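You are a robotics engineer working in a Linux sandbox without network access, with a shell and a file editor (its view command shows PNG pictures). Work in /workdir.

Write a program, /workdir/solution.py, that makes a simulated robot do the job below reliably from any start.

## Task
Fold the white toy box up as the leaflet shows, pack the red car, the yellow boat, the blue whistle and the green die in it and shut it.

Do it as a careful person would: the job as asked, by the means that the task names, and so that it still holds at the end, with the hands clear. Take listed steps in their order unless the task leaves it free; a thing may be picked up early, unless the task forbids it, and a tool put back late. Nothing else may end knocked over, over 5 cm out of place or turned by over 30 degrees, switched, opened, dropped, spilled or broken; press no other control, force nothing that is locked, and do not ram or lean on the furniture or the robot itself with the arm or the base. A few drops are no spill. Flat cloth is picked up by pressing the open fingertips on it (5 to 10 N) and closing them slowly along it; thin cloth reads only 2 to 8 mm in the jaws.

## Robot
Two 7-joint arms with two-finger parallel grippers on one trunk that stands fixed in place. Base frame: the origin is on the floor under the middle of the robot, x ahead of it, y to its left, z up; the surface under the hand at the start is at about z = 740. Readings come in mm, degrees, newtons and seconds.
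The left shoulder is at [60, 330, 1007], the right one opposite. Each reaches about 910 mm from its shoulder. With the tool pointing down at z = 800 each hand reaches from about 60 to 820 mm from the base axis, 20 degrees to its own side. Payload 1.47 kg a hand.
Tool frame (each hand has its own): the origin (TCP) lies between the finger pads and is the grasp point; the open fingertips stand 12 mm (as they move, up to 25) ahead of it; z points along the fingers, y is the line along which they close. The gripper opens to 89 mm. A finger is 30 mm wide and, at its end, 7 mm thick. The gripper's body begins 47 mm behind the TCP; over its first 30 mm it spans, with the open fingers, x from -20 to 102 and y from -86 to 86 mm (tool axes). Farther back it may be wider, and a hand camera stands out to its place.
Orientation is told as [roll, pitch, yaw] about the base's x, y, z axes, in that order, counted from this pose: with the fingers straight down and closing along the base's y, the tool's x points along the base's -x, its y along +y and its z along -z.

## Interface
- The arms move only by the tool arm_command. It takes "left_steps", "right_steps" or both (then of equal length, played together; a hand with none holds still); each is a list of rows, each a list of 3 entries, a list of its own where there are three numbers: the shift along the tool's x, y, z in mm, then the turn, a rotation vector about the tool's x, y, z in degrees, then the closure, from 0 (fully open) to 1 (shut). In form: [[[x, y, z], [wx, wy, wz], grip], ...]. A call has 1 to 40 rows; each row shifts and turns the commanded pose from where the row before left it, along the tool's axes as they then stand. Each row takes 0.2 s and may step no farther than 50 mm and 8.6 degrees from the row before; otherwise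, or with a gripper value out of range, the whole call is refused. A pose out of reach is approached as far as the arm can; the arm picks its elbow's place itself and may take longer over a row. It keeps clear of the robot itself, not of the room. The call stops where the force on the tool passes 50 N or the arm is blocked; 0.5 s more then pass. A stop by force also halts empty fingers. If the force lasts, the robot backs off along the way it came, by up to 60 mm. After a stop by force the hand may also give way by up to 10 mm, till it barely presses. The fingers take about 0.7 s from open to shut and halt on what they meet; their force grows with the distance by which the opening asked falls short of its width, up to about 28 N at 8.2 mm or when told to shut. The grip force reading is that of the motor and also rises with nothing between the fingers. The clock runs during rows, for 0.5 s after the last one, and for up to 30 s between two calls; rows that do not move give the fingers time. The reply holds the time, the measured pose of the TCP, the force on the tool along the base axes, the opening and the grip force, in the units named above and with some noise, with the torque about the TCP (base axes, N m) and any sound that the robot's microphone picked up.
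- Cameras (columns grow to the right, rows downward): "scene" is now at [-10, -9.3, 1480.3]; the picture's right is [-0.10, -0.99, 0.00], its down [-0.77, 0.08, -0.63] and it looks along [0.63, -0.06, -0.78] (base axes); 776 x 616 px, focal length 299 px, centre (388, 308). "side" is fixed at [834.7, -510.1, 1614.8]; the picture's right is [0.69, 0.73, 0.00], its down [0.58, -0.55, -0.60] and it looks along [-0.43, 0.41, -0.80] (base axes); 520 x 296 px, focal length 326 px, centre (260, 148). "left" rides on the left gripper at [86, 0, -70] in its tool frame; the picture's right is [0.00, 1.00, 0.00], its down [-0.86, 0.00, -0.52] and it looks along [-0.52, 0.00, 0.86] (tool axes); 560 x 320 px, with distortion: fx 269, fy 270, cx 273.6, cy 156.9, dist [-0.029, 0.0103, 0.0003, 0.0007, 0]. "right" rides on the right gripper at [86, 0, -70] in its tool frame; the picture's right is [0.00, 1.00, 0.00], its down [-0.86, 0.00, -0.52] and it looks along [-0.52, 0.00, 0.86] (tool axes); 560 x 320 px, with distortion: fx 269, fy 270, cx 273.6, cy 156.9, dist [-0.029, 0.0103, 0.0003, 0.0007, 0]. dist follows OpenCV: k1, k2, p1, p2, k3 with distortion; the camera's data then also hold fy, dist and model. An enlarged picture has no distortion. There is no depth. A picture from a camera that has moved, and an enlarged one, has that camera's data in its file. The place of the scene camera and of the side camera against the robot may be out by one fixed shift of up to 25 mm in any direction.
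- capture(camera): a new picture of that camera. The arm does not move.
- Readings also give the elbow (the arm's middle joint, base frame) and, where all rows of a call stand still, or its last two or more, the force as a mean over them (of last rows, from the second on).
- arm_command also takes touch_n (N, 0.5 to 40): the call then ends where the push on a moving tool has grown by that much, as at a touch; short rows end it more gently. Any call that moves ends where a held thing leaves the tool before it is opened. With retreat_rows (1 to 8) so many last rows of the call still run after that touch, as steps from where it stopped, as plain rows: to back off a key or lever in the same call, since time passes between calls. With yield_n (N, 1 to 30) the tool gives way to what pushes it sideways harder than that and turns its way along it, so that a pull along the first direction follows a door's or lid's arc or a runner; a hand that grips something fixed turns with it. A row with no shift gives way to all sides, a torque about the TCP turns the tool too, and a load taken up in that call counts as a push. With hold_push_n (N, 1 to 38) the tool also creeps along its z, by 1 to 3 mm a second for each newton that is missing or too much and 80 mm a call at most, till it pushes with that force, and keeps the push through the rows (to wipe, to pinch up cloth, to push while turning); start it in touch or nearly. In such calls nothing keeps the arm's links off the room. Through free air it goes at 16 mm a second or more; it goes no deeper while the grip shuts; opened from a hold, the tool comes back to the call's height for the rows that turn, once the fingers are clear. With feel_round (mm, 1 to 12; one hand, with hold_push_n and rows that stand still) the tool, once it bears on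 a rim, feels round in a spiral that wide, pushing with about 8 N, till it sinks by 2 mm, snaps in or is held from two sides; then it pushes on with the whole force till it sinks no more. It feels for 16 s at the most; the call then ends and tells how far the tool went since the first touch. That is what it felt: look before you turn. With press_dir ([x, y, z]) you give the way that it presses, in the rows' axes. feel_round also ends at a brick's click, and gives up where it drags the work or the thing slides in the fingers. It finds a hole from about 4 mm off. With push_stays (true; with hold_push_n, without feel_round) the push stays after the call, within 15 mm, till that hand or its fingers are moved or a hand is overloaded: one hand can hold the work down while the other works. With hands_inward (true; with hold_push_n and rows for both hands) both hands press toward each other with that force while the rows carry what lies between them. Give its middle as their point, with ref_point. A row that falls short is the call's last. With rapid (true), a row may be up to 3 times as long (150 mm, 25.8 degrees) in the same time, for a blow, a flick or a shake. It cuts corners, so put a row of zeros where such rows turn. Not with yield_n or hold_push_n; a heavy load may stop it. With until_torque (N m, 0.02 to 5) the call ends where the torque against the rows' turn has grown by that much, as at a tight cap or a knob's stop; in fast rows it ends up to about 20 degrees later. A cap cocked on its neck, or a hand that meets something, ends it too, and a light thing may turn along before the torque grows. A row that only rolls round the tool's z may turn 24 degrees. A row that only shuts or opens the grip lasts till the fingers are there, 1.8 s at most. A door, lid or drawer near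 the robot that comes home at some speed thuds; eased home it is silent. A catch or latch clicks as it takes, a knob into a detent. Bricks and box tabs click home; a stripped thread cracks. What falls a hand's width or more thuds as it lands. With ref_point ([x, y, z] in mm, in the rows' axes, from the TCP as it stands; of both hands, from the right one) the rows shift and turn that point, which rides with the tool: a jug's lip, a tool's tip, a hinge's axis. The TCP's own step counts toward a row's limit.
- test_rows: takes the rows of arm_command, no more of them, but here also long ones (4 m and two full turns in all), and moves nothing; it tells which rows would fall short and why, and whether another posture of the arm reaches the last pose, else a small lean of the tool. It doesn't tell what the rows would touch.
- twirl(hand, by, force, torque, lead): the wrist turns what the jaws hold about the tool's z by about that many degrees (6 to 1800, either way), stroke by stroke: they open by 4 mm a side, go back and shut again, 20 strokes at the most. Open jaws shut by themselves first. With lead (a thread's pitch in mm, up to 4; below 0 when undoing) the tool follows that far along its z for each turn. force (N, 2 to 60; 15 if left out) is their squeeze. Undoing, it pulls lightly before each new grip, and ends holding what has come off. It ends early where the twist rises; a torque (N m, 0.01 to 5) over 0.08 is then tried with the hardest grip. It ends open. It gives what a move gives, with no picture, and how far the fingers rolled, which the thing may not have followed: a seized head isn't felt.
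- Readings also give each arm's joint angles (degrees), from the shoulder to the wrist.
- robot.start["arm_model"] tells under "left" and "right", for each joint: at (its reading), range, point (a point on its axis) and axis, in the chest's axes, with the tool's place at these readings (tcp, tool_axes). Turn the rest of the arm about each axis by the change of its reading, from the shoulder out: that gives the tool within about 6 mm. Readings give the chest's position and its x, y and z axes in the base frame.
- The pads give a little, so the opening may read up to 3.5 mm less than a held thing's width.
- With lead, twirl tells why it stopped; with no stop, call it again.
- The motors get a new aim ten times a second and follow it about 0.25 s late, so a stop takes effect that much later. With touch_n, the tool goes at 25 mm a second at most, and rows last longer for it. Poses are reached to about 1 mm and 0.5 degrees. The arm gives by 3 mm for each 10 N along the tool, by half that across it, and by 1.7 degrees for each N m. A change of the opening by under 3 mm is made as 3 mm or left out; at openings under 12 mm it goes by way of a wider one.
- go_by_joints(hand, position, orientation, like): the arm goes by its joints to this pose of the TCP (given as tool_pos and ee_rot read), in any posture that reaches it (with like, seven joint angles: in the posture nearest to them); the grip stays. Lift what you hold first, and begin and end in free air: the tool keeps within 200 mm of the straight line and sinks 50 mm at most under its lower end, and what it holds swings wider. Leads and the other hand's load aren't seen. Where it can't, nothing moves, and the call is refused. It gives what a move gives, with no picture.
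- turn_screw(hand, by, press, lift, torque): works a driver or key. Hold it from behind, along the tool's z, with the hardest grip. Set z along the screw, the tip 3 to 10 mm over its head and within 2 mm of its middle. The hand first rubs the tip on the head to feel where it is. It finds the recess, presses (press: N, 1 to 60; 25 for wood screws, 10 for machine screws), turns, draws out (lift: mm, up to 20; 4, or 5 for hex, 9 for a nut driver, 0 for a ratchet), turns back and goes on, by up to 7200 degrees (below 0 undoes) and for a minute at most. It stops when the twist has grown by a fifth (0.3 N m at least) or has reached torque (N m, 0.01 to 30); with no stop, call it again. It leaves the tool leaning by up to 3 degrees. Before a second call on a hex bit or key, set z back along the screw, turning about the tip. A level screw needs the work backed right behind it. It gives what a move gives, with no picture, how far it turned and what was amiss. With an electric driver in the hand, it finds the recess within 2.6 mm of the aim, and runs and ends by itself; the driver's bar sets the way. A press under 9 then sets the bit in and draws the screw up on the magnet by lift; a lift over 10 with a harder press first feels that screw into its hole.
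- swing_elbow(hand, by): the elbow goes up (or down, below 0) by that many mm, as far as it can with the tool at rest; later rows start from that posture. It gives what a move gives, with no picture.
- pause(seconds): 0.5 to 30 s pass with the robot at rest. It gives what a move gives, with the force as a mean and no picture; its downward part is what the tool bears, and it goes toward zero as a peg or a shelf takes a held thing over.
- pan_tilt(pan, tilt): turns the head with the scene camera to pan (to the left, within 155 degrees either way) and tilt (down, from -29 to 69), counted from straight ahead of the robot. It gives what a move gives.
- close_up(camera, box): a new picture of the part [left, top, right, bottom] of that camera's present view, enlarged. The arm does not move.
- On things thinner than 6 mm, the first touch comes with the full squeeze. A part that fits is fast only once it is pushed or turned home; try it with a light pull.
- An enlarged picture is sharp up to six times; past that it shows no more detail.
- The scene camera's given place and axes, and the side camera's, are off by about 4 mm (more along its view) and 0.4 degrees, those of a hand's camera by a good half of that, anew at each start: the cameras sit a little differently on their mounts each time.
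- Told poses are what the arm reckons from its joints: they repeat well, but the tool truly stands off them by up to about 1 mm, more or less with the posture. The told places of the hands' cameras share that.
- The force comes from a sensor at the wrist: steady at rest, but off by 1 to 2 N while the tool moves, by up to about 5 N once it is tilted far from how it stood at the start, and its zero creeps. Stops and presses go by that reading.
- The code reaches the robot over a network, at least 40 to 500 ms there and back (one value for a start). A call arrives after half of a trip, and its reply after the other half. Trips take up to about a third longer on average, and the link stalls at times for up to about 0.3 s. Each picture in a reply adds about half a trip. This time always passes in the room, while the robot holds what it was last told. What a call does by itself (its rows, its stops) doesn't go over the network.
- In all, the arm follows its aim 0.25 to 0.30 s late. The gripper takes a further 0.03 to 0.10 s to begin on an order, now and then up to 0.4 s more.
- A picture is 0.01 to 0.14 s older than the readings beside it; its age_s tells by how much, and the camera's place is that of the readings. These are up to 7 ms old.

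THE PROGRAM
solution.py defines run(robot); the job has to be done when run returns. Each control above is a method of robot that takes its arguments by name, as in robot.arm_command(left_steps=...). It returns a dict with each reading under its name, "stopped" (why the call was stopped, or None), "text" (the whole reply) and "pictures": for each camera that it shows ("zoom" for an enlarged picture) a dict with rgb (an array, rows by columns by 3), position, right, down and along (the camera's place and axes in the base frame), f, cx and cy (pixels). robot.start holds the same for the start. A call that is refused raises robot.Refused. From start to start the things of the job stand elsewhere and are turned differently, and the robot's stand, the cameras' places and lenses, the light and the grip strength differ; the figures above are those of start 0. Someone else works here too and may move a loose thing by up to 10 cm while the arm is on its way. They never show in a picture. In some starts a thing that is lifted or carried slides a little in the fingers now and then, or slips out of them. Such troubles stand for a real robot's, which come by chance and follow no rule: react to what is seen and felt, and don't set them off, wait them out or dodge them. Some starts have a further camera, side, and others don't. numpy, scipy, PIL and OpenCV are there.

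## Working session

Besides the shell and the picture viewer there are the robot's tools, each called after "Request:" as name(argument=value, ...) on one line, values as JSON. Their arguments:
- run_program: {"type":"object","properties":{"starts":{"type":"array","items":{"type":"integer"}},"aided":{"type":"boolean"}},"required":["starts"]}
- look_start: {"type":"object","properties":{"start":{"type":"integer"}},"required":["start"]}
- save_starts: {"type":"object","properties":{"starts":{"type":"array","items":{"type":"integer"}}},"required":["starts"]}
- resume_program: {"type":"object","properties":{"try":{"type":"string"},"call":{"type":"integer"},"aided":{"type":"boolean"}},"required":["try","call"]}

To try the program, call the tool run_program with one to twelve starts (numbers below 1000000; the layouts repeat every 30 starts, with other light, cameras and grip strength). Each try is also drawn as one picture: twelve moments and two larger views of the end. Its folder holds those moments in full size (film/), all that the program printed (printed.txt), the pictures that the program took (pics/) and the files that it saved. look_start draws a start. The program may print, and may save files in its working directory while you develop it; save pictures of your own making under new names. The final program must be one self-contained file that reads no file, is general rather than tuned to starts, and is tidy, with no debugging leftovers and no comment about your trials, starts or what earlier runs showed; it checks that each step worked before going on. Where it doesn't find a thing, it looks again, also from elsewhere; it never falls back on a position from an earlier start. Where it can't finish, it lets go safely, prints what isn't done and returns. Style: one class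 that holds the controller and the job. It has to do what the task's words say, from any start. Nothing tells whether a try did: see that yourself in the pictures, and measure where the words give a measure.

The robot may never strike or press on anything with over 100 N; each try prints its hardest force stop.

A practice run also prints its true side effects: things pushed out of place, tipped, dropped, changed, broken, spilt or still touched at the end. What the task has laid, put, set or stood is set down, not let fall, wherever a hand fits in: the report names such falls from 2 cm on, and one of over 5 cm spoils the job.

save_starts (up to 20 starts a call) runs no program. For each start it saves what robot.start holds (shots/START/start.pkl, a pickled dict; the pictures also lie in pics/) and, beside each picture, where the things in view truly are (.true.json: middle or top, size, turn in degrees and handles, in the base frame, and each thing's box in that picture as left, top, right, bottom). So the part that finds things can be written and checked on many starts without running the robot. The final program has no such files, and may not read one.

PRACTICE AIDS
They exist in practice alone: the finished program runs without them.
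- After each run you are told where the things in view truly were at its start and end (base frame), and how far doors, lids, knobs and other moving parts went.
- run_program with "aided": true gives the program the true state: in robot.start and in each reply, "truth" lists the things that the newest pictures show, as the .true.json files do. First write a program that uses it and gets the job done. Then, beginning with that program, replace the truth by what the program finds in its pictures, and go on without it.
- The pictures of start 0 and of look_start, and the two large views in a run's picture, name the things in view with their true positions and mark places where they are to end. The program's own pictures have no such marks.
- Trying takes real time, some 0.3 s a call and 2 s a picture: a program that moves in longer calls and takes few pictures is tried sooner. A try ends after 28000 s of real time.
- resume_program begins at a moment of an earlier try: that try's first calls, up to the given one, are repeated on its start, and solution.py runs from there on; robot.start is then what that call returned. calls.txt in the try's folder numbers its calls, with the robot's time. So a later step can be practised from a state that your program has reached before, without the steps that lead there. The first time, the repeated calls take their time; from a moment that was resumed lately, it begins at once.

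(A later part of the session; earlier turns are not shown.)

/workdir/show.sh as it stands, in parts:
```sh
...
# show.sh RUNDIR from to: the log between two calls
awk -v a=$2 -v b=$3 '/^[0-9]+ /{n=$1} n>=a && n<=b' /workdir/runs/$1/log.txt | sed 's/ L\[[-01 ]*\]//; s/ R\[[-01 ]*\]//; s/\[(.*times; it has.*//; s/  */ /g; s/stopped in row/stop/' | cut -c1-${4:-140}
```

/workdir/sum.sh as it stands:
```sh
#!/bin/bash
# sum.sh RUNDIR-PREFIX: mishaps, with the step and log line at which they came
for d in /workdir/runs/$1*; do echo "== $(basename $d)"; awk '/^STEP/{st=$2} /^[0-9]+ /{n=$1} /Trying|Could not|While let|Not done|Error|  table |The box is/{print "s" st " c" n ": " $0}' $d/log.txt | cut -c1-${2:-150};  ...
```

View /tmp/a.png

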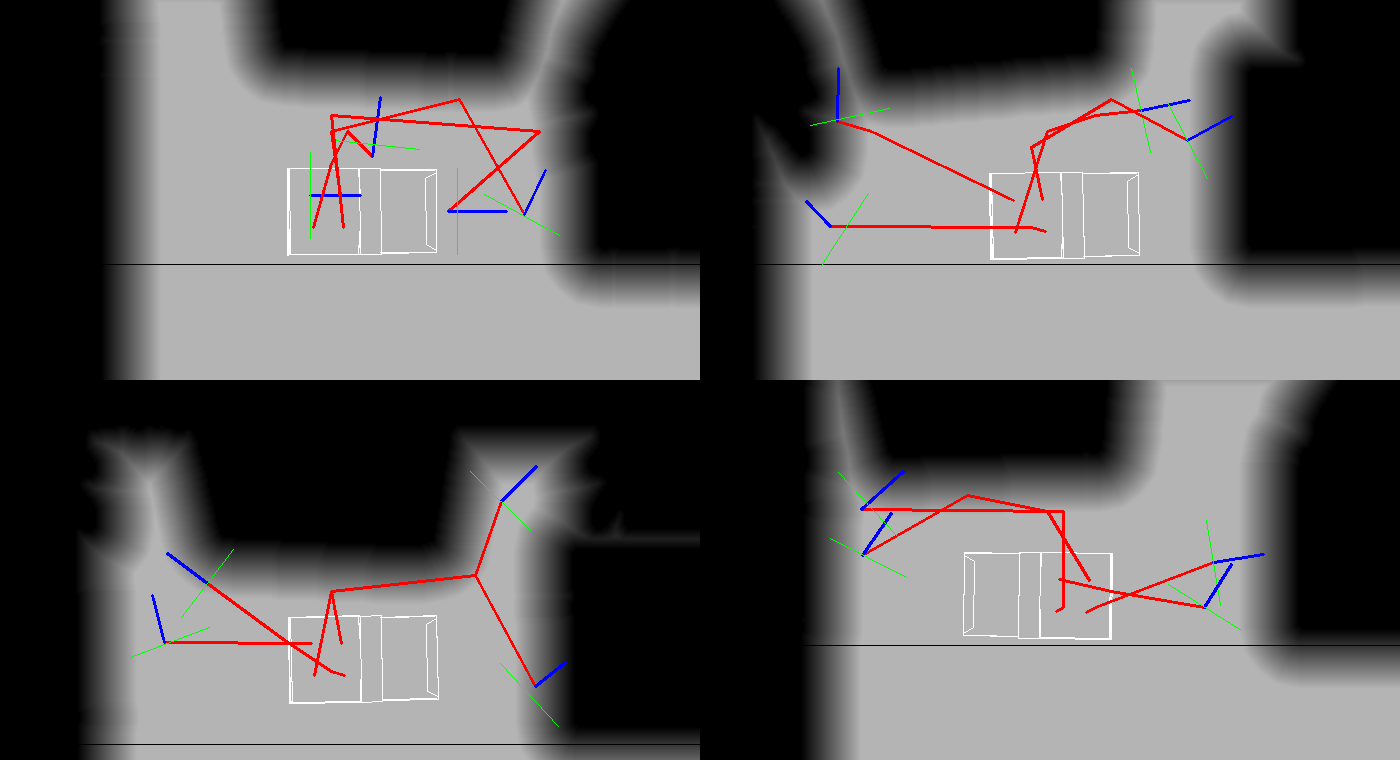

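Request:
run_program(starts=[3,7,8,10,11,13,17,12], aided=true)

```text
start 3: the program ran to its end; ended at 917 s after 556 calls; force stops 0; side effects: none; picture: runs/063_start3/film.png
truly, at the start (base frame, mm): white toy box middle [623.0, 91.0, 741.0], turned 143.0 degrees; red car middle [635.0, 339.0, 749.0], turned 76.0 degrees; white toy box inside top [623.0, 90.0, 742.0], turned 143.0 degrees; yellow boat middle [590.0, -243.0, 750.0], turned -100.0 degrees; blue whistle middle [502.0, -234.0, 748.0], turned 153.0 degrees; green die middle [513.0, 366.0, 750.0], turned -104.0 degrees; white toy box lid flap middle [453.0, -135.0, 741.0], turned to 0.0 degrees (shut 90.0, open 0.0); white toy box lid middle [508.0, -63.0, 741.0], turned to 0.0 degrees (shut 90.0, open 0.0); white toy box right lid wing middle [423.0, -4.0, 741.0], turned to 0.0 degrees (shut 90.0, open 0.0); white toy box left lid wing middle [588.0, -127.0, 741.0], turned to 0.0 degrees (shut 90.0, open 0.0); white toy box back wall middle [564.0, 13.0, 741.0], turned to -0.0 degrees (shut 90.0, open 0.0); white toy box right back ear middle [475.0, 81.0, 741.0], turned to 0.0 degrees (shut 90.0, open 0.0); white toy box left back ear middle [654.0, -54.0, 741.0], turned to 0.0 degrees (shut 90.0, open 0.0); white toy box right side middle [534.0, 159.0, 741.0], turned to -0.0 degrees (shut 90.0, open 0.0); white toy box right front ear middle [593.0, 238.0, 741.0], turned to -0.0 degrees (shut 90.0, open 0.0); white toy box left side middle [713.0, 24.0, 741.0], turned to -0.0 degrees (shut 90.0, open 0.0)
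truly, at the end (base frame, mm): white toy box middle [510.0, 47.0, 741.0], turned 179.0 degrees; white toy box inside top [510.0, 46.0, 742.0], turned 179.0 degrees; yellow boat middle [478.0, 71.0, 750.0], turned 88.0 degrees; blue whistle middle [544.0, 18.0, 750.0], turned 83.0 degrees; green die middle [477.0, 13.0, 752.0], turned -1.0 degrees; white toy box wall top middle [511.0, 117.0, 793.0], turned to 89.2 degrees (shut 90.0, open 0.0); white toy box right front ear middle [455.0, 118.0, 766.0], turned to 89.6 degrees (shut 90.0, open 0.0); white toy box front wall middle [511.0, 119.0, 767.0], turned to 89.5 degrees (shut 90.0, open 0.0); white toy box lid flap middle [511.0, 110.0, 770.0], turned to 87.3 degrees (shut 90.0, open 0.0); white toy box inner wall middle [511.0, 114.0, 767.0], turned to 90.0 degrees (shut 90.0, open 0.0); white toy box left front ear middle [568.0, 115.0, 767.0], turned to 89.6 degrees (shut 90.0, open 0.0); white toy box right lid wing middle [428.0, 47.0, 773.0], turned to 91.8 degrees (shut 90.0, open 0.0); white toy box right side middle [424.0, 49.0, 767.0], turned to 91.1 degrees (shut 90.0, open 0.0); white toy box lid middle [509.0, 41.0, 793.0], turned to 92.5 degrees (shut 90.0, open 0.0); white toy box right back ear middle [450.0, -22.0, 766.0], turned to 89.5 degrees (shut 90.0, open 0.0); white toy box back wall middle [508.0, -26.0, 767.0], turned to 87.7 degrees (shut 90.0, open 0.0)
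truly, parts that move: white toy box lid flap turns from 90 (shut) to 0 (open) degrees: 0 at the start, 0 to 136.9 on the way, 87.3 at the end; white toy box lid turns from 90 (shut) to 0 (open) degrees: 0 at the start, -0.7 to 92.5 on the way, 92.5 at the end; white toy box right lid wing turns from 90 (shut) to 0 (open) degrees: 0 at the start, -0.3 to 154.8 on the way, 91.8 at the end; white toy box left lid wing turns from 90 (shut) to 0 (open) degrees: 0 at the start, 0 to 154.1 on the way, 90.7 at the end; white toy box back wall turns from 90 (shut) to 0 (open) degrees: -0 at the start, -1.2 to 90.5 on the way, 87.7 at the end; white toy box right back ear turns from 90 (shut) to 0 (open) degrees: 0 at the start, -23.2 to 150.6 on the way, 89.5 at the end; white toy box left back ear turns from 90 (shut) to 0 (open) degrees: 0 at the start, -18.4 to 152.4 on the way, 86.3 at the end; white toy box right side turns from 90 (shut) to 0 (open) degrees: -0 at the start, -0 to 147.4 on the way, 91.1 at the end
The box is folded, packed and shut.
ANGLES Rs=91.1 Ls=89.2 fw=89.5 top=89.2 in=90.0 bw=35.9 lid=92.5 flap=87.3 Lw=90.7 Rw=91.8 Lfe=89.6 Rfe=89.6 Lbe=86.3 Rbe=89.5

start 7: the program ran to its end; ended at 897 s after 514 calls; force stops 0; side effects: none; picture: runs/063_start7/film.png
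truly, at the start (base frame, mm): white toy box middle [596.0, 38.0, 741.0], turned -180.0 degrees; red car middle [589.0, 310.0, 749.0], turned 68.0 degrees; white toy box inside top [596.0, 37.0, 742.0], turned -180.0 degrees; yellow boat middle [404.0, -240.0, 750.0], turned -148.0 degrees; blue whistle middle [438.0, -395.0, 748.0], turned 125.0 degrees; green die middle [761.0, 361.0, 750.0], turned -149.0 degrees; white toy box right front ear middle [484.0, 137.0, 741.0], turned to -0.0 degrees (shut 90.0, open 0.0); white toy box right lid wing middle [494.0, -158.0, 741.0], turned to 0.0 degrees (shut 90.0, open 0.0); white toy box right back ear middle [485.0, -59.0, 741.0], turned to 0.0 degrees (shut 90.0, open 0.0); white toy box right side middle [484.0, 38.0, 741.0], turned to -0.0 degrees (shut 90.0, open 0.0); white toy box inner wall middle [596.0, 193.0, 741.0], turned to -0.0 degrees (shut 90.0, open 0.0); white toy box lid middle [597.0, -154.0, 741.0], turned to 0.0 degrees (shut 90.0, open 0.0); white toy box wall top middle [596.0, 165.0, 741.0], turned to -0.0 degrees (shut 90.0, open 0.0); white toy box front wall middle [596.0, 137.0, 741.0], turned to -0.0 degrees (shut 90.0, open 0.0); white toy box lid flap middle [597.0, -245.0, 741.0], turned to 0.0 degrees (shut 90.0, open 0.0); white toy box back wall middle [596.0, -60.0, 741.0], turned to -0.0 degrees (shut 90.0, open 0.0)
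truly, at the end (base frame, mm): white toy box middle [511.0, 49.0, 741.0], turned 179.0 degrees; red car middle [543.0, 72.0, 751.0], turned 89.0 degrees; white toy box inside top [511.0, 48.0, 742.0], turned 179.0 degrees; yellow boat middle [478.0, 75.0, 752.0], turned 87.0 degrees; blue whistle middle [546.0, 19.0, 750.0], turned 67.0 degrees; green die middle [479.0, 13.0, 752.0], turned 179.0 degrees; white toy box wall top middle [512.0, 119.0, 793.0], turned to 88.8 degrees (shut 90.0, open 0.0); white toy box right front ear middle [456.0, 120.0, 766.0], turned to 89.6 degrees (shut 90.0, open 0.0); white toy box front wall middle [512.0, 122.0, 767.0], turned to 89.5 degrees (shut 90.0, open 0.0); white toy box lid flap middle [512.0, 113.0, 770.0], turned to 87.3 degrees (shut 90.0, open 0.0); white toy box inner wall middle [512.0, 116.0, 767.0], turned to 90.4 degrees (shut 90.0, open 0.0); white axle pin middle [503.0, -540.0, 759.0], turned 0.0 degrees; white toy box left front ear middle [569.0, 118.0, 767.0], turned to 89.6 degrees (shut 90.0, open 0.0); white toy box right lid wing middle [429.0, 48.0, 773.0], turned to 90.5 degrees (shut 90.0, open 0.0); white toy box right side middle [426.0, 51.0, 767.0], turned to 90.8 degrees (shut 90.0, open 0.0); white toy box lid middle [511.0, 44.0, 793.0], turned to 92.5 degrees (shut 90.0, open 0.0)
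truly, parts that move: white toy box right front ear turns from 90 (shut) to 0 (open) degrees: -0 at the start, -23.5 to 152.8 on the way, 89.6 at the end; white toy box right lid wing turns from 90 (shut) to 0 (open) degrees: 0 at the start, 0 to 153 on the way, 90.5 at the end; white toy box right back ear turns from 90 (shut) to 0 (open) degrees: 0 at the start, -23.5 to 152.4 on the way, 88.1 at the end; white toy box right side turns from 90 (shut) to 0 (open) degrees: -0 at the start, -0 to 147.5 on the way, 90.8 at the end; white toy box inner wall turns from 90 (shut) to 0 (open) degrees: -0 at the start, -0 to 131.3 on the way, 90.4 at the end; white toy box lid turns from 90 (shut) to 0 (open) degrees: 0 at the start, -0.9 to 92.5 on the way, 92.5 at the end; white toy box wall top turns from 90 (shut) to 0 (open) degrees: -0 at the start, -0.3 to 89.9 on the way, 88.8 at the end; white toy box front wall turns from 90 (shut) to 0 (open) degrees: -0 at the start, -0.1 to 90.8 on the way, 89.5 at the end
The box is folded, packed and shut.
ANGLES Rs=90.8 Ls=89.2 fw=89.5 top=88.8 in=90.4 bw=35.0 lid=92.5 flap=87.3 Lw=92.0 Rw=90.5 Lfe=89.6 Rfe=89.6 Lbe=86.1 Rbe=88.1

start 8: the program ran to its end; ended at 1018 s after 522 calls; force stops 0; side effects: none; picture: runs/063_start8/film.png
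truly, at the start (base frame, mm): white toy box middle [591.0, 186.0, 741.0], turned 159.0 degrees; red car middle [703.0, 428.0, 749.0], turned 12.0 degrees; white toy box inside top [591.0, 185.0, 742.0], turned 159.0 degrees; yellow boat middle [696.0, -179.0, 750.0], turned -80.0 degrees; blue whistle middle [530.0, -194.0, 748.0], turned 92.0 degrees; green die middle [439.0, 272.0, 750.0], turned -20.0 degrees; white toy box lid flap middle [491.0, -79.0, 741.0], turned to 0.0 degrees (shut 90.0, open 0.0); white toy box lid middle [523.0, 6.0, 741.0], turned to 0.0 degrees (shut 90.0, open 0.0); white toy box right lid wing middle [425.0, 39.0, 741.0], turned to 0.0 degrees (shut 90.0, open 0.0); white toy box left lid wing middle [617.0, -34.0, 741.0], turned to 0.0 degrees (shut 90.0, open 0.0); white toy box right front ear middle [521.0, 318.0, 741.0], turned to -0.0 degrees (shut 90.0, open 0.0); white toy box right side middle [486.0, 225.0, 741.0], turned to -0.0 degrees (shut 90.0, open 0.0); white toy box back wall middle [556.0, 94.0, 741.0], turned to -0.0 degrees (shut 90.0, open 0.0); white toy box right back ear middle [452.0, 134.0, 741.0], turned to 0.0 degrees (shut 90.0, open 0.0); white toy box left back ear middle [661.0, 55.0, 741.0], turned to 0.0 degrees (shut 90.0, open 0.0); white toy box front wall middle [626.0, 278.0, 741.0], turned to -0.0 degrees (shut 90.0, open 0.0)
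truly, at the end (base frame, mm): white toy box middle [512.0, 46.0, 741.0], turned 178.0 degrees; red car middle [540.0, 71.0, 751.0], turned 88.0 degrees; white toy box inside top [512.0, 44.0, 742.0], turned 178.0 degrees; yellow boat middle [477.0, 68.0, 752.0], turned -85.0 degrees; blue whistle middle [542.0, 16.0, 750.0], turned 89.0 degrees; green die middle [477.0, 6.0, 752.0], turned -1.0 degrees; white toy box wall top middle [514.0, 116.0, 793.0], turned to 90.8 degrees (shut 90.0, open 0.0); white toy box right front ear middle [457.0, 117.0, 767.0], turned to 89.6 degrees (shut 90.0, open 0.0); white toy box front wall middle [514.0, 118.0, 767.0], turned to 89.5 degrees (shut 90.0, open 0.0); white toy box lid flap middle [514.0, 109.0, 771.0], turned to 87.5 degrees (shut 90.0, open 0.0); white toy box inner wall middle [514.0, 113.0, 767.0], turned to 88.4 degrees (shut 90.0, open 0.0); white axle pin middle [553.0, -489.0, 759.0], turned 0.0 degrees; yellow felt plug middle [472.0, -545.0, 753.0], turned -90.0 degrees; white toy box right lid wing middle [430.0, 46.0, 773.0], turned to 91.7 degrees (shut 90.0, open 0.0); white toy box left front ear middle [571.0, 114.0, 767.0], turned to 89.6 degrees (shut 90.0, open 0.0); white toy box right side middle [426.0, 49.0, 767.0], turned to 90.1 degrees (shut 90.0, open 0.0)
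truly, parts that move: white toy box lid flap turns from 90 (shut) to 0 (open) degrees: 0 at the start, 0 to 139.7 on the way, 87.5 at the end; white toy box lid turns from 90 (shut) to 0 (open) degrees: 0 at the start, -0.7 to 92.4 on the way, 92.4 at the end; white toy box right lid wing turns from 90 (shut) to 0 (open) degrees: 0 at the start, -1 to 155.2 on the way, 91.7 at the end; white toy box left lid wing turns from 90 (shut) to 0 (open) degrees: 0 at the start, 0 to 158.6 on the way, 94.3 at the end; white toy box right front ear turns from 90 (shut) to 0 (open) degrees: -0 at the start, -24 to 154 on the way, 89.6 at the end; white toy box right side turns from 90 (shut) to 0 (open) degrees: -0 at the start, -0 to 147.6 on the way, 90.1 at the end; white toy box back wall turns from 90 (shut) to 0 (open) degrees: -0 at the start, -1.3 to 90.5 on the way, 36.3 at the end; white toy box right back ear turns from 90 (shut) to 0 (open) degrees: 0 at the start, -24 to 157.1 on the way, 87.4 at the end
The box is folded, packed and shut.
ANGLES Rs=90.1 Ls=89.3 fw=89.5 top=90.8 in=88.4 bw=36.3 lid=92.4 flap=87.5 Lw=94.3 Rw=91.7 Lfe=89.6 Rfe=89.6 Lbe=86.3 Rbe=87.4

start 10: the program ran to its end; ended at 1199 s after 762 calls; force stops 0; side effects: none; picture: runs/063_start10/film.png
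truly, at the start (base frame, mm): white toy box middle [590.0, 180.0, 741.0], turned 151.0 degrees; red car middle [652.0, 471.0, 749.0], turned -91.0 degrees; white toy box inside top [589.0, 179.0, 742.0], turned 151.0 degrees; yellow boat middle [560.0, -195.0, 750.0], turned -119.0 degrees; blue whistle middle [704.0, -268.0, 748.0], turned 70.0 degrees; green die middle [582.0, 395.0, 750.0], turned 11.0 degrees; white toy box right front ear middle [541.0, 321.0, 741.0], turned to -0.0 degrees (shut 90.0, open 0.0); white toy box lid flap middle [451.0, -67.0, 741.0], turned to 0.0 degrees (shut 90.0, open 0.0); white toy box right side middle [492.0, 235.0, 741.0], turned to -0.0 degrees (shut 90.0, open 0.0); white toy box right lid wing middle [404.0, 59.0, 741.0], turned to 0.0 degrees (shut 90.0, open 0.0); white toy box lid middle [495.0, 12.0, 741.0], turned to 0.0 degrees (shut 90.0, open 0.0); white toy box front wall middle [638.0, 266.0, 741.0], turned to -0.0 degrees (shut 90.0, open 0.0); white toy box wall top middle [652.0, 290.0, 741.0], turned to -0.0 degrees (shut 90.0, open 0.0); white toy box right back ear middle [445.0, 150.0, 741.0], turned to 0.0 degrees (shut 90.0, open 0.0); white toy box inner wall middle [665.0, 315.0, 741.0], turned to -0.0 degrees (shut 90.0, open 0.0); white toy box left lid wing middle [583.0, -41.0, 741.0], turned to 0.0 degrees (shut 90.0, open 0.0)
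truly, at the end (base frame, mm): white toy box middle [510.0, 52.0, 741.0], turned -179.0 degrees; red car middle [542.0, 85.0, 751.0], turned -92.0 degrees; white toy box inside top [510.0, 51.0, 742.0], turned -179.0 degrees; yellow boat middle [475.0, 70.0, 752.0], turned -87.0 degrees; blue whistle middle [548.0, 24.0, 750.0], turned 71.0 degrees; green die middle [479.0, 11.0, 752.0], turned 0.0 degrees; white toy box wall top middle [509.0, 122.0, 793.0], turned to 87.7 degrees (shut 90.0, open 0.0); white toy box right front ear middle [452.0, 121.0, 767.0], turned to 89.6 degrees (shut 90.0, open 0.0); white toy box front wall middle [509.0, 125.0, 767.0], turned to 89.5 degrees (shut 90.0, open 0.0); white toy box lid flap middle [509.0, 116.0, 771.0], turned to 87.6 degrees (shut 90.0, open 0.0); white toy box inner wall middle [509.0, 119.0, 768.0], turned to 91.5 degrees (shut 90.0, open 0.0); white axle pin middle [553.0, -490.0, 759.0], turned 0.0 degrees; white toy box left front ear middle [566.0, 123.0, 767.0], turned to 89.6 degrees (shut 90.0, open 0.0); yellow felt plug middle [472.0, -545.0, 753.0], turned -90.0 degrees; white toy box right lid wing middle [428.0, 49.0, 773.0], turned to 91.1 degrees (shut 90.0, open 0.0); white toy box right side middle [424.0, 51.0, 767.0], turned to 90.1 degrees (shut 90.0, open 0.0)
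truly, parts that move: white toy box right front ear turns from 90 (shut) to 0 (open) degrees: -0 at the start, -21.4 to 150.7 on the way, 89.6 at the end; white toy box lid flap turns from 90 (shut) to 0 (open) degrees: 0 at the start, 0 to 139.7 on the way, 87.6 at the end; white toy box right side turns from 90 (shut) to 0 (open) degrees: -0 at the start, -0 to 146.7 on the way, 90.1 at the end; white toy box right lid wing turns from 90 (shut) to 0 (open) degrees: 0 at the start, -0.4 to 153.7 on the way, 91.1 at the end; white toy box lid turns from 90 (shut) to 0 (open) degrees: 0 at the start, -1 to 92.2 on the way, 92.2 at the end; white toy box front wall turns from 90 (shut) to 0 (open) degrees: -0 at the start, -0.1 to 90.8 on the way, 89.5 at the end; white toy box wall top turns from 90 (shut) to 0 (open) degrees: -0 at the start, -0 to 89.6 on the way, 87.7 at the end; white toy box right back ear turns from 90 (shut) to 0 (open) degrees: 0 at the start, -21.4 to 152.3 on the way, 87.1 at the end
The box is folded, packed and shut.
ANGLES Rs=90.1 Ls=89.3 fw=89.5 top=87.7 in=91.5 bw=36.2 lid=92.2 flap=87.6 Lw=92.8 Rw=91.1 Lfe=89.6 Rfe=89.6 Lbe=86.7 Rbe=87.1

start 11: the program ran to its end; ended at 1048 s after 525 calls; force stops 0; side effects: none; picture: runs/063_start11/film.png
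truly, at the start (base frame, mm): white toy box middle [526.0, 55.0, 741.0], turned -150.0 degrees; red car middle [775.0, 404.0, 749.0], turned 167.0 degrees; white toy box inside top [526.0, 54.0, 742.0], turned -150.0 degrees; yellow boat middle [439.0, -159.0, 750.0], turned 104.0 degrees; blue whistle middle [805.0, -176.0, 748.0], turned 62.0 degrees; green die middle [467.0, 384.0, 750.0], turned -172.0 degrees; white toy box right back ear middle [477.0, -85.0, 741.0], turned to 0.0 degrees (shut 90.0, open 0.0); white toy box right lid wing middle [533.0, -166.0, 741.0], turned to 0.0 degrees (shut 90.0, open 0.0); white toy box right side middle [428.0, 0.0, 741.0], turned to -0.0 degrees (shut 90.0, open 0.0); white toy box back wall middle [574.0, -30.0, 741.0], turned to -0.0 degrees (shut 90.0, open 0.0); white toy box lid middle [621.0, -112.0, 741.0], turned to 0.0 degrees (shut 90.0, open 0.0); white toy box right front ear middle [380.0, 86.0, 741.0], turned to -0.0 degrees (shut 90.0, open 0.0); white toy box inner wall middle [449.0, 190.0, 741.0], turned to -0.0 degrees (shut 90.0, open 0.0); white toy box lid flap middle [666.0, -191.0, 741.0], turned to 0.0 degrees (shut 90.0, open 0.0); white toy box wall top middle [463.0, 165.0, 741.0], turned to -0.0 degrees (shut 90.0, open 0.0); white toy box front wall middle [477.0, 141.0, 741.0], turned to -0.0 degrees (shut 90.0, open 0.0)
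truly, at the end (base frame, mm): white toy box middle [513.0, 49.0, 741.0], turned 179.0 degrees; red car middle [543.0, 74.0, 756.0], turned 82.0 degrees; white toy box inside top [513.0, 48.0, 742.0], turned 179.0 degrees; yellow boat middle [480.0, 71.0, 752.0], turned 93.0 degrees; blue whistle middle [545.0, 21.0, 750.0], turned 84.0 degrees; green die middle [482.0, 11.0, 752.0], turned -91.0 degrees; white toy box wall top middle [514.0, 119.0, 793.0], turned to 90.7 degrees (shut 90.0, open 0.0); white toy box right front ear middle [458.0, 120.0, 767.0], turned to 89.6 degrees (shut 90.0, open 0.0); white axle pin middle [503.0, -490.0, 759.0], turned 0.0 degrees; white toy box front wall middle [514.0, 121.0, 767.0], turned to 89.5 degrees (shut 90.0, open 0.0); white toy box lid flap middle [514.0, 113.0, 770.0], turned to 87.1 degrees (shut 90.0, open 0.0); white toy box inner wall middle [514.0, 116.0, 767.0], turned to 88.5 degrees (shut 90.0, open 0.0); white axle pin middle [551.0, -490.0, 759.0], turned 180.0 degrees; yellow felt plug middle [422.0, -545.0, 753.0], turned -90.0 degrees; white toy box left front ear middle [571.0, 118.0, 767.0], turned to 89.6 degrees (shut 90.0, open 0.0); white toy box right lid wing middle [431.0, 48.0, 772.0], turned to 90.3 degrees (shut 90.0, open 0.0)
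truly, parts that move: white toy box right back ear turns from 90 (shut) to 0 (open) degrees: 0 at the start, -22.9 to 155.1 on the way, 87 at the end; white toy box right lid wing turns from 90 (shut) to 0 (open) degrees: 0 at the start, 0 to 153.1 on the way, 90.3 at the end; white toy box right side turns from 90 (shut) to 0 (open) degrees: -0 at the start, -0 to 147.3 on the way, 90.2 at the end; white toy box back wall turns from 90 (shut) to 0 (open) degrees: -0 at the start, -1 to 89.7 on the way, 35.4 at the end; white toy box lid turns from 90 (shut) to 0 (open) degrees: 0 at the start, -0.7 to 92.7 on the way, 92.7 at the end; white toy box right front ear turns from 90 (shut) to 0 (open) degrees: -0 at the start, -23 to 153.7 on the way, 89.6 at the end; white toy box inner wall turns from 90 (shut) to 0 (open) degrees: -0 at the start, -0 to 134.5 on the way, 88.5 at the end; white toy box lid flap turns from 90 (shut) to 0 (open) degrees: 0 at the start, 0 to 137.6 on the way, 87.1 at the end
The box is folded, packed and shut.
ANGLES Rs=90.2 Ls=89.3 fw=89.5 top=90.7 in=88.5 bw=35.4 lid=92.7 flap=87.1 Lw=91.4 Rw=90.3 Lfe=89.6 Rfe=89.6 Lbe=86.3 Rbe=87.0

start 13: the program ran to its end; ended at 1262 s after 644 calls; force stops 4, the hardest at 50 N; side effects: none; picture: runs/063_start13/film.png
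truly, at the start (base frame, mm): white toy box middle [416.0, -34.0, 741.0], turned -160.0 degrees; red car middle [420.0, 374.0, 749.0], turned -160.0 degrees; white toy box inside top [416.0, -35.0, 742.0], turned -160.0 degrees; yellow boat middle [664.0, -239.0, 750.0], turned -44.0 degrees; blue whistle middle [324.0, -376.0, 748.0], turned -75.0 degrees; green die middle [499.0, 242.0, 750.0], turned -19.0 degrees; white toy box inner wall middle [363.0, 111.0, 741.0], turned to -0.0 degrees (shut 90.0, open 0.0); white toy box left front ear middle [487.0, 97.0, 741.0], turned to -0.0 degrees (shut 90.0, open 0.0); white toy box wall top middle [373.0, 85.0, 741.0], turned to -0.0 degrees (shut 90.0, open 0.0); white toy box right lid wing middle [387.0, -254.0, 741.0], turned to 0.0 degrees (shut 90.0, open 0.0); white toy box lid middle [482.0, -215.0, 741.0], turned to 0.0 degrees (shut 90.0, open 0.0); white toy box front wall middle [382.0, 58.0, 741.0], turned to -0.0 degrees (shut 90.0, open 0.0); white toy box right back ear middle [345.0, -164.0, 741.0], turned to 0.0 degrees (shut 90.0, open 0.0); white toy box back wall middle [450.0, -127.0, 741.0], turned to -0.0 degrees (shut 90.0, open 0.0); white toy box lid flap middle [513.0, -300.0, 741.0], turned to 0.0 degrees (shut 90.0, open 0.0); white toy box left side middle [521.0, 4.0, 741.0], turned to -0.0 degrees (shut 90.0, open 0.0)
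truly, at the end (base frame, mm): white toy box middle [365.0, 32.0, 741.0], turned 170.0 degrees; red car middle [400.0, 47.0, 751.0], turned -102.0 degrees; white toy box inside top [365.0, 31.0, 742.0], turned 170.0 degrees; yellow boat middle [341.0, 58.0, 752.0], turned -104.0 degrees; blue whistle middle [390.0, -7.0, 750.0], turned -125.0 degrees; green die middle [328.0, 1.0, 752.0], turned -10.0 degrees; white toy box lid flap middle [373.0, 72.0, 898.0], turned to 0.4 degrees (shut 90.0, open 0.0); white toy box wall top middle [378.0, 101.0, 793.0], turned to 89.2 degrees (shut 90.0, open 0.0); white toy box front wall middle [378.0, 103.0, 767.0], turned to 89.5 degrees (shut 90.0, open 0.0); white toy box inner wall middle [377.0, 98.0, 767.0], turned to 90.0 degrees (shut 90.0, open 0.0); white toy box right front ear middle [322.0, 111.0, 767.0], turned to 89.6 degrees (shut 90.0, open 0.0); white toy box left front ear middle [434.0, 90.0, 767.0], turned to 89.6 degrees (shut 90.0, open 0.0); white axle pin middle [401.0, -540.0, 759.0], turned 180.0 degrees; white axle pin middle [353.0, -540.0, 759.0], turned 0.0 degrees; white axle pin middle [449.0, -540.0, 759.0], turned 180.0 degrees; white toy box right lid wing middle [283.0, 35.0, 825.0], turned to 91.3 degrees (shut 90.0, open 0.0)
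truly, parts that move: white toy box inner wall turns from 90 (shut) to 0 (open) degrees: -0 at the start, -0 to 132.9 on the way, 90 at the end; white toy box left front ear turns from 90 (shut) to 0 (open) degrees: -0 at the start, -18.8 to 153.1 on the way, 89.6 at the end; white toy box wall top turns from 90 (shut) to 0 (open) degrees: -0 at the start, -3 to 90.5 on the way, 89.2 at the end; white toy box right lid wing turns from 90 (shut) to 0 (open) degrees: 0 at the start, 0 to 154.9 on the way, 91.3 at the end; white toy box lid turns from 90 (shut) to 0 (open) degrees: 0 at the start, -0.7 to 88.7 on the way, 55.9 at the end; white toy box front wall turns from 90 (shut) to 0 (open) degrees: -0 at the start, -0.1 to 90.8 on the way, 89.5 at the end; white toy box right back ear turns from 90 (shut) to 0 (open) degrees: 0 at the start, -27.7 to 150.8 on the way, 87.1 at the end; white toy box back wall turns from 90 (shut) to 0 (open) degrees: -0 at the start, -0.9 to 86.9 on the way, 34.2 at the end
Not done: shut the lid
ANGLES Rs=90.3 Ls=89.2 fw=89.5 top=89.2 in=90.0 bw=34.2 lid=55.9 flap=0.4 Lw=90.6 Rw=91.3 Lfe=89.6 Rfe=89.6 Lbe=86.2 Rbe=87.1

start 17: the program ran to its end; ended at 1960 s after 694 calls; force stops 0; side effects: order box on the floor; toy die on the floor; toy whistle on the floor; picture: runs/063_start17/film.png
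truly, at the start (base frame, mm): white toy box middle [554.0, -29.0, 741.0], turned 10.0 degrees; red car middle [594.0, 323.0, 749.0], turned 152.0 degrees; white toy box inside top [554.0, -28.0, 742.0], turned 10.0 degrees; yellow boat middle [559.0, -297.0, 750.0], turned -81.0 degrees; blue whistle middle [484.0, -306.0, 748.0], turned 146.0 degrees; green die middle [680.0, 380.0, 750.0], turned -37.0 degrees; white toy box lid flap middle [504.0, 250.0, 741.0], turned to 0.0 degrees (shut 90.0, open 0.0); white toy box lid middle [520.0, 161.0, 741.0], turned to 0.0 degrees (shut 90.0, open 0.0); white toy box inner wall middle [582.0, -181.0, 741.0], turned to -0.0 degrees (shut 90.0, open 0.0); white toy box left lid wing middle [419.0, 146.0, 741.0], turned to 0.0 degrees (shut 90.0, open 0.0); white toy box wall top middle [577.0, -153.0, 741.0], turned to -0.0 degrees (shut 90.0, open 0.0); white toy box right lid wing middle [621.0, 183.0, 741.0], turned to 0.0 degrees (shut 90.0, open 0.0); white toy box front wall middle [572.0, -125.0, 741.0], turned to -0.0 degrees (shut 90.0, open 0.0); white toy box back wall middle [537.0, 68.0, 741.0], turned to -0.0 degrees (shut 90.0, open 0.0); white toy box left front ear middle [462.0, -146.0, 741.0], turned to -0.0 degrees (shut 90.0, open 0.0); white toy box right front ear middle [682.0, -106.0, 741.0], turned to -0.0 degrees (shut 90.0, open 0.0)
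truly, at the end (base frame, mm): white toy box middle [543.0, 219.0, 17.0], turned 101.0 degrees; red car middle [458.0, 148.0, 16.0], turned -32.0 degrees; white toy box inside top [542.0, 219.0, 18.0], turned 101.0 degrees; yellow boat middle [469.0, 182.0, 12.0], turned 102.0 degrees; blue whistle middle [438.0, 205.0, 10.0], turned -92.0 degrees; green die middle [478.0, 114.0, 11.0], turned 11.0 degrees; white axle pin middle [553.0, -590.0, 759.0], turned 0.0 degrees; white axle pin middle [601.0, -590.0, 759.0], turned 180.0 degrees; yellow felt plug middle [472.0, -645.0, 753.0], turned -90.0 degrees
truly, parts that move: white toy box lid flap turns from 90 (shut) to 0 (open) degrees: 0 at the start, -61.1 to 136.1 on the way, 53 at the end; white toy box lid turns from 90 (shut) to 0 (open) degrees: 0 at the start, -0.8 to 93.5 on the way, 85 at the end; white toy box inner wall turns from 90 (shut) to 0 (open) degrees: -0 at the start, -0 to 131.7 on the way, 90.3 at the end; white toy box left lid wing turns from 90 (shut) to 0 (open) degrees: 0 at the start, -0.2 to 153.5 on the way, 90.3 at the end; white toy box wall top turns from 90 (shut) to 0 (open) degrees: -0 at the start, -0.4 to 90.5 on the way, 88.9 at the end; white toy box right lid wing turns from 90 (shut) to 0 (open) degrees: 0 at the start, 0 to 154.9 on the way, 90 at the end; white toy box front wall turns from 90 (shut) to 0 (open) degrees: -0 at the start, -0.1 to 91 on the way, 89.6 at the end; white toy box back wall turns from 90 (shut) to 0 (open) degrees: -0 at the start, -1 to 87.9 on the way, 84 at the end
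Not done: shut the lid
ANGLES Rs=89.2 Ls=91.0 fw=89.6 top=88.9 in=90.3 bw=84.0 lid=85.0 flap=53.0 Lw=90.3 Rw=90.0 Lfe=89.6 Rfe=89.6 Lbe=89.8 Rbe=89.3

start 12: the program ran to its end; ended at 1267 s after 599 calls; force stops 0; side effects: none; picture: runs/063_start12/film.png
truly, at the start (base frame, mm): white toy box middle [553.0, 47.0, 741.0], turned -171.0 degrees; red car middle [541.0, 370.0, 749.0], turned 126.0 degrees; white toy box inside top [553.0, 46.0, 742.0], turned -171.0 degrees; yellow boat middle [698.0, -386.0, 750.0], turned 34.0 degrees; blue whistle middle [650.0, -324.0, 748.0], turned 177.0 degrees; green die middle [518.0, 260.0, 750.0], turned 82.0 degrees; white toy box right lid wing middle [481.0, -163.0, 741.0], turned to 0.0 degrees (shut 90.0, open 0.0); white toy box right front ear middle [428.0, 128.0, 741.0], turned to -0.0 degrees (shut 90.0, open 0.0); white toy box right back ear middle [458.0, -66.0, 741.0], turned to 0.0 degrees (shut 90.0, open 0.0); white toy box inner wall middle [530.0, 200.0, 741.0], turned to -0.0 degrees (shut 90.0, open 0.0); white toy box wall top middle [534.0, 172.0, 741.0], turned to -0.0 degrees (shut 90.0, open 0.0); white toy box front wall middle [538.0, 144.0, 741.0], turned to -0.0 degrees (shut 90.0, open 0.0); white toy box lid middle [582.0, -144.0, 741.0], turned to 0.0 degrees (shut 90.0, open 0.0); white toy box lid flap middle [596.0, -233.0, 741.0], turned to 0.0 degrees (shut 90.0, open 0.0); white toy box back wall middle [568.0, -50.0, 741.0], turned to -0.0 degrees (shut 90.0, open 0.0); white toy box right side middle [442.0, 30.0, 741.0], turned to -0.0 degrees (shut 90.0, open 0.0)
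truly, at the end (base frame, mm): white toy box middle [508.0, 43.0, 741.0], turned 164.0 degrees; red car middle [551.0, 63.0, 751.0], turned 71.0 degrees; white toy box inside top [508.0, 42.0, 742.0], turned 164.0 degrees; yellow boat middle [485.0, 70.0, 752.0], turned -110.0 degrees; blue whistle middle [537.0, 11.0, 750.0], turned 66.0 degrees; green die middle [470.0, 17.0, 752.0], turned 164.0 degrees; white toy box right front ear middle [473.0, 126.0, 767.0], turned to 89.6 degrees (shut 90.0, open 0.0); white toy box wall top middle [528.0, 111.0, 793.0], turned to 88.4 degrees (shut 90.0, open 0.0); white toy box front wall middle [528.0, 113.0, 767.0], turned to 89.5 degrees (shut 90.0, open 0.0); white toy box inner wall middle [527.0, 108.0, 768.0], turned to 90.8 degrees (shut 90.0, open 0.0); white toy box lid flap middle [526.0, 104.0, 766.0], turned to 85.7 degrees (shut 90.0, open 0.0); white toy box right side middle [425.0, 67.0, 767.0], turned to 89.8 degrees (shut 90.0, open 0.0); white toy box right lid wing middle [428.0, 64.0, 770.0], turned to 90.9 degrees (shut 90.0, open 0.0); white toy box lid middle [506.0, 38.0, 791.0], turned to 94.2 degrees (shut 90.0, open 0.0); white axle pin middle [553.0, -540.0, 759.0], turned 0.0 degrees; white toy box left front ear middle [582.0, 94.0, 767.0], turned to 89.6 degrees (shut 90.0, open 0.0)
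truly, parts that move: white toy box right lid wing turns from 90 (shut) to 0 (open) degrees: 0 at the start, -0.2 to 154.3 on the way, 90.9 at the end; white toy box right front ear turns from 90 (shut) to 0 (open) degrees: -0 at the start, -27.7 to 152 on the way, 89.6 at the end; white toy box right back ear turns from 90 (shut) to 0 (open) degrees: 0 at the start, -27.7 to 153.9 on the way, 89.5 at the end; white toy box inner wall turns from 90 (shut) to 0 (open) degrees: -0 at the start, -0 to 133.1 on the way, 90.8 at the end; white toy box wall top turns from 90 (shut) to 0 (open) degrees: -0 at the start, -2.9 to 90.2 on the way, 88.4 at the end; white toy box front wall turns from 90 (shut) to 0 (open) degrees: -0 at the start, -0.1 to 90.6 on the way, 89.5 at the end; white toy box lid turns from 90 (shut) to 0 (open) degrees: 0 at the start, -0.7 to 94.6 on the way, 94.2 at the end; white toy box lid flap turns from 90 (shut) to 0 (open) degrees: 0 at the start, 0 to 137.9 on the way, 85.7 at the end
The box is folded, packed and shut.
ANGLES Rs=89.8 Ls=89.5 fw=89.5 top=88.4 in=90.8 bw=87.8 lid=94.2 flap=85.7 Lw=91.1 Rw=90.9 Lfe=89.6 Rfe=89.6 Lbe=89.5 Rbe=89.5
```

```bash
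cd /workdir && ./sum.sh 063 120 | grep -v "  table"; F='s/\[(.hardest.*//; s/fw=.*in=[0-9]* //; s/ns=.*//'; awk '/^STEP 16/{p=1} p' runs/063_start17/log.txt | sed "$F" | sed 's/ L\[[-01 ]*\]//; s/ R\[[-01 ]*\]//; s/\[(.*times; it has.*//; s/  */ /g' | cut -c1-150 | head -70
```

```text
== 063_start10
s1 c140: Could not fold up the near side: the yellow boat is in the way
s1 c240: Could not fold up the near side: the yellow boat is in the way
s1 c318: Trying again: the fingers missed the yellow boat
s16 c761: The box is folded, packed and shut.
== 063_start11
s11 c419: Trying again: the toy slipped out
s16 c524: The box is folded, packed and shut.
== 063_start12
s16 c503: Trying again: the right hand did not get there: 10 mm short
s16 c554: Could not shut the lid: the lid is not shut
s16 c598: The box is folded, packed and shut.
== 063_start13
s1 c99: Trying again: the right hand did not get there: stopped in row 1 (right hand): the force on the tool passed its 
s1 c131: Trying again: the right hand did not get there: stopped in row 1 (right hand): the force on the tool passed its
s1 c150: Trying again: the right hand did not get there: stopped in row 1 (right hand): the force on the tool passed its
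s1 c195: Trying again: the right hand did not get there: stopped in row 1 (right hand): the force on the tool passed its
s16 c623: Could not shut the lid: the box cannot be made out
s16 c623: Could not shut the lid: the box cannot be made out
s16 c623: Could not shut the lid: the box cannot be made out
s16 c623: Not done: shut the lid
== 063_start17
s16 c567: Could not shut the lid: the lid is not shut
s16 c662: Could not shut the lid: the box cannot be made out
s16 c662: Trying again: go_by_joints was refused: it found no way there; nothing moved
s16 c662: Trying again: go_by_joints was refused: it found no way there; nothing moved
s16 c662: Trying again: go_by_joints was refused: it found no way there; nothing moved
s16 c662: Could not shut the lid: the box cannot be made out
s16 c662: Not done: shut the lid
== 063_start3
s1 c70: Trying again: the fingers missed the yellow boat
s1 c86: Trying again: the toy slipped out
s16 c555: The box is folded, packed and shut.
== 063_start7
s13 c425: Trying again: the toy slipped out
s13 c446: Trying again: the toy slipped out
s16 c513: The box is folded, packed and shut.
== 063_start8
s16 c521: The box is folded, packed and shut.
STEP 16 at call 487, 827s: shut the lid
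 SEE 488 scene 0.95 [510.1 -54.5 89. ] err[-0.9 -0.5 0. ] bw=34 flap=80 
489 838s go_by_joints r[ 19.6 -75.5 232.8] w35.7 e316 
490 841s r[ 20.6 -75.6 54.3] w0.0 e310 
491 842s r[ 21.2 -75.7 51.8] w0.0 e311 R[-4 0 18] 
492 845s go_by_joints l[-20. 280. 232.8] w31.9 e332 R[-4 0 18] box[512 -54 741] -1/0 
493 847s l[-20.4 281.6 35.7] w0.0 e316 R[-4 0 18] 
494 855s l[-20.2 -21.4 70.9] w0.0 e209 flap=8 lid=82 box[486 -22 741] 13/0 
495 856s r[ 21.2 -75.5 70.5] w0.0 e311 flap=-21 
496 858s r[ 21.3 -76.3 232.5] w0.0 e316 flap=-4 box[486 -23 741] 13/0 
497 861s go_by_joints r[-106.4 -261.1 280.3] w0.0 e335 
498 862s l[-20.1 -40.6 56.4] w0.0 e185 L[0 1 3] flap=1 lid=89 box[486 -24 741] 13/0 
499 864s l[-18.8 -42.1 56.5] w0.0 e185 L[ 0 5 17] flap=-2 box[486 -24 743] 13/2 
500 879s pause L[-1 3 15] flap=-0 box[486 -25 742] 13/1 
501 881s l[-20.4 -39.9 70.7] w0.0 e189 flap=1 lid=86 box[485 -24 741] 13/0 
502 887s pause 
503 889s l[-20.9 -40.4 232.2] w0.0 e209 flap=2 lid=56 
504 892s go_by_joints l[-116. 366. 279.9] w0.0 e334 bw=83 
 SEE 505 scene 0.26 [504.6 -48.5 84.1] err[ 19.6 -24.5 -18.9] bw=89 lid=79 flap=80 
 SEE 505 scene 0.80 [484.2 -24. 102.8] err[-0.8 -0. -0.2] bw=82 lid=57 flap=80 
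506 907s go_by_joints r[ 19.4 -74.8 227.7] w0.0 e310 
507 910s r[ 20.4 -76.1 54.5] w0.0 e308 
508 911s r[ 21.5 -76.7 51.9] w0.0 e308 R[-4 0 19] 
509 914s go_by_joints l[-20.2 105.7 227.5] w0.0 e306 L[0 2 0] R[-3 0 18] box[486 -24 741] 13/0 
510 916s l[-19.8 105.7 72.7] w0.0 e303 L[0 2 0] R[-3 0 18] lid=55 Lbe=90 Rbe=89 
511 920s l[-19.8 -23.3 72.5] w0.0 e247 R[-3 0 18] flap=-50 lid=83 
512 922s r[ 20.4 -76.3 70.1] w0.0 e308 L[1 2 1] flap=-61 
513 923s r[ 20.6 -77.1 228.1] w0.0 e312 flap=-7 box[478 -21 741] 24/0 
514 926s go_by_joints r[-146.2 -263.7 280.4] w0.0 e334 
515 927s l[-19.6 -41.2 55.8] w0.0 e224 L[0 1 2] lid=89 box[478 -22 741] 24/0 
516 928s l[-19.2 -42.1 54.1] w0.0 e223 L[-2 3 12] flap=-36 
517 944s pause L[-1 3 8] flap=-59 lid=94 box[479 -23 741] 24/0 
518 946s l[-19.5 -40.9 71.8] w0.0 e227 flap=-7 lid=85 
519 952s pause 
520 953s l[-20.1 -40.6 227.2] w0.0 e245 lid=61 
521 957s go_by_joints l[ -7.2 347.8 279.5] w0.0 e334 bw=84 
 SEE 522 scene 0.75 [477.5 -22.5 114.3] err[-1.5 0.5 0.3] bw=84 lid=61 flap=80 
 SEE 522 scene 0.75 [477.5 -22.5 114.3] err[-1.5 0.5 0.3] bw=84 lid=61 flap=80 
 SEE 522 scene 0.75 [477.5 -22.5 114.3] err[-1.5 0.5 0.3] bw=84 lid=61 flap=80 
 SEE 524 scene 0.74 [477.4 -22.6 114.2] err[-1.6 0.4 0.2] bw=84 lid=61 flap=80 
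 SEE 524 scene 0.74 [477.4 -22.6 114.2] err[-1.6 0.4 0.2] bw=83 lid=61 flap=80 
 SEE 524 scene 0.74 [477.4 -22.6 114.2] err[-1.6 0.4 0.2] bw=83 lid=61 flap=80 
 SEE 526 scene 0.75 [477.4 -22.6 114.3] err[-1.6 0.4 0.3] bw=83 lid=61 flap=80 
 SEE 526 scene 0.75 [477.4 -22.6 114.3] err[-1.6 0.4 0.3] bw=83 lid=61 flap=80 
 SEE 526 scene 0.75 [477.4 -22.6 114.3] err[-1.6 0.4 0.3] bw=83 lid=61 flap=80 
527 1019s go_by_joints r[ 20. -75.3 216.5] w0.0 e305 
528 1021s r[ 19.5 -76.1 55.1] w0.0 e299 flap=10 lid=89 Rw=91 box[460 11 741] 25/0 
529 1022s r[ 15.7 -76. 40.5] w0.0 e298 flap=22 
530 1023s r[ 14.4 -76.8 34.4] w0.0 e298 R[0 0 2] flap=32 lid=88 
531 1024s r[ 12. -76.9 26.7] w0.0 e298 flap=13 lid=59 
532 1027s go_by_joints l[-19.4 101. 216.2] w0.0 e302 flap=9 
533 1029s l[-20.7 102.1 71.1] w0.0 e299 L[0 2 0] 
534 1034s l[-21.2 -21.7 72.5] w0.0 e253 flap=-10 lid=84 box[468 -4 741] 27/0 
535 1035s r[ 19.6 -76.1 70.3] w0.0 e299 flap=-36 
536 1038s r[ 20.1 -75.1 214.7] w0.0 e306 flap=-7 
537 1041s go_by_joints r[-189.4 -233.4 280. ] w0.0 e336 
538 1042s l[-21.9 -40.5 56.3] w0.0 e231 L[0 1 2] flap=0 lid=89 box[468 -5 741] 27/0 
539 1044s l[-21.5 -41.9 56. ] w0.0 e231 L[-4 4 15] flap=-1 box[468 -5 742] 27/1 
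540 1059s pause L[-2 3 14] box[469 -6 741] 27/0 
541 1061s l[-21. -40.2 72.2] w0.0 e234 flap=-0 lid=86 top=90 
542 1067s pause 
543 1068s l[-21. -39.9 216.4] w0.0 e252 lid=61 
544 1072s go_by_joints l[ 67.2 338.6 279.7] w0.0 e335 
 SEE 545 scene 0.53 [468.4 -6.1 116.5] err[-0.6 -0.1 -0.5] bw=76 lid=49 flap=80 
 SEE 545 scene 0.76 [468.2 -5.5 116.8] err[-0.8 0.5 -0.2] bw=84 lid=61 flap=80 
 SEE 545 scene 0.76 [468.2 -5.5 116.8] err[-0.8 0.5 -0.2] bw=84 lid=61 flap=80 
 SEE 547 scene 0.77 [468. -5.6 116.8] err[-1. 0.4 -0.2] bw=84 lid=61 flap=80 
 SEE 547 scene 0.77 [468. -5.6 116.8] err[-1. 0.4 -0.2] bw=84 lid=61 flap=80 
 SEE 547 scene 0.77 [468. -5.6 116.8] err[-1. 0.4 -0.2] bw=84 lid=61 flap=80 
 SEE 549 scene 0.77 [468.1 -5.6 116.8] err[-0.9 0.4 -0.2] bw=84 lid=61 flap=80 
```

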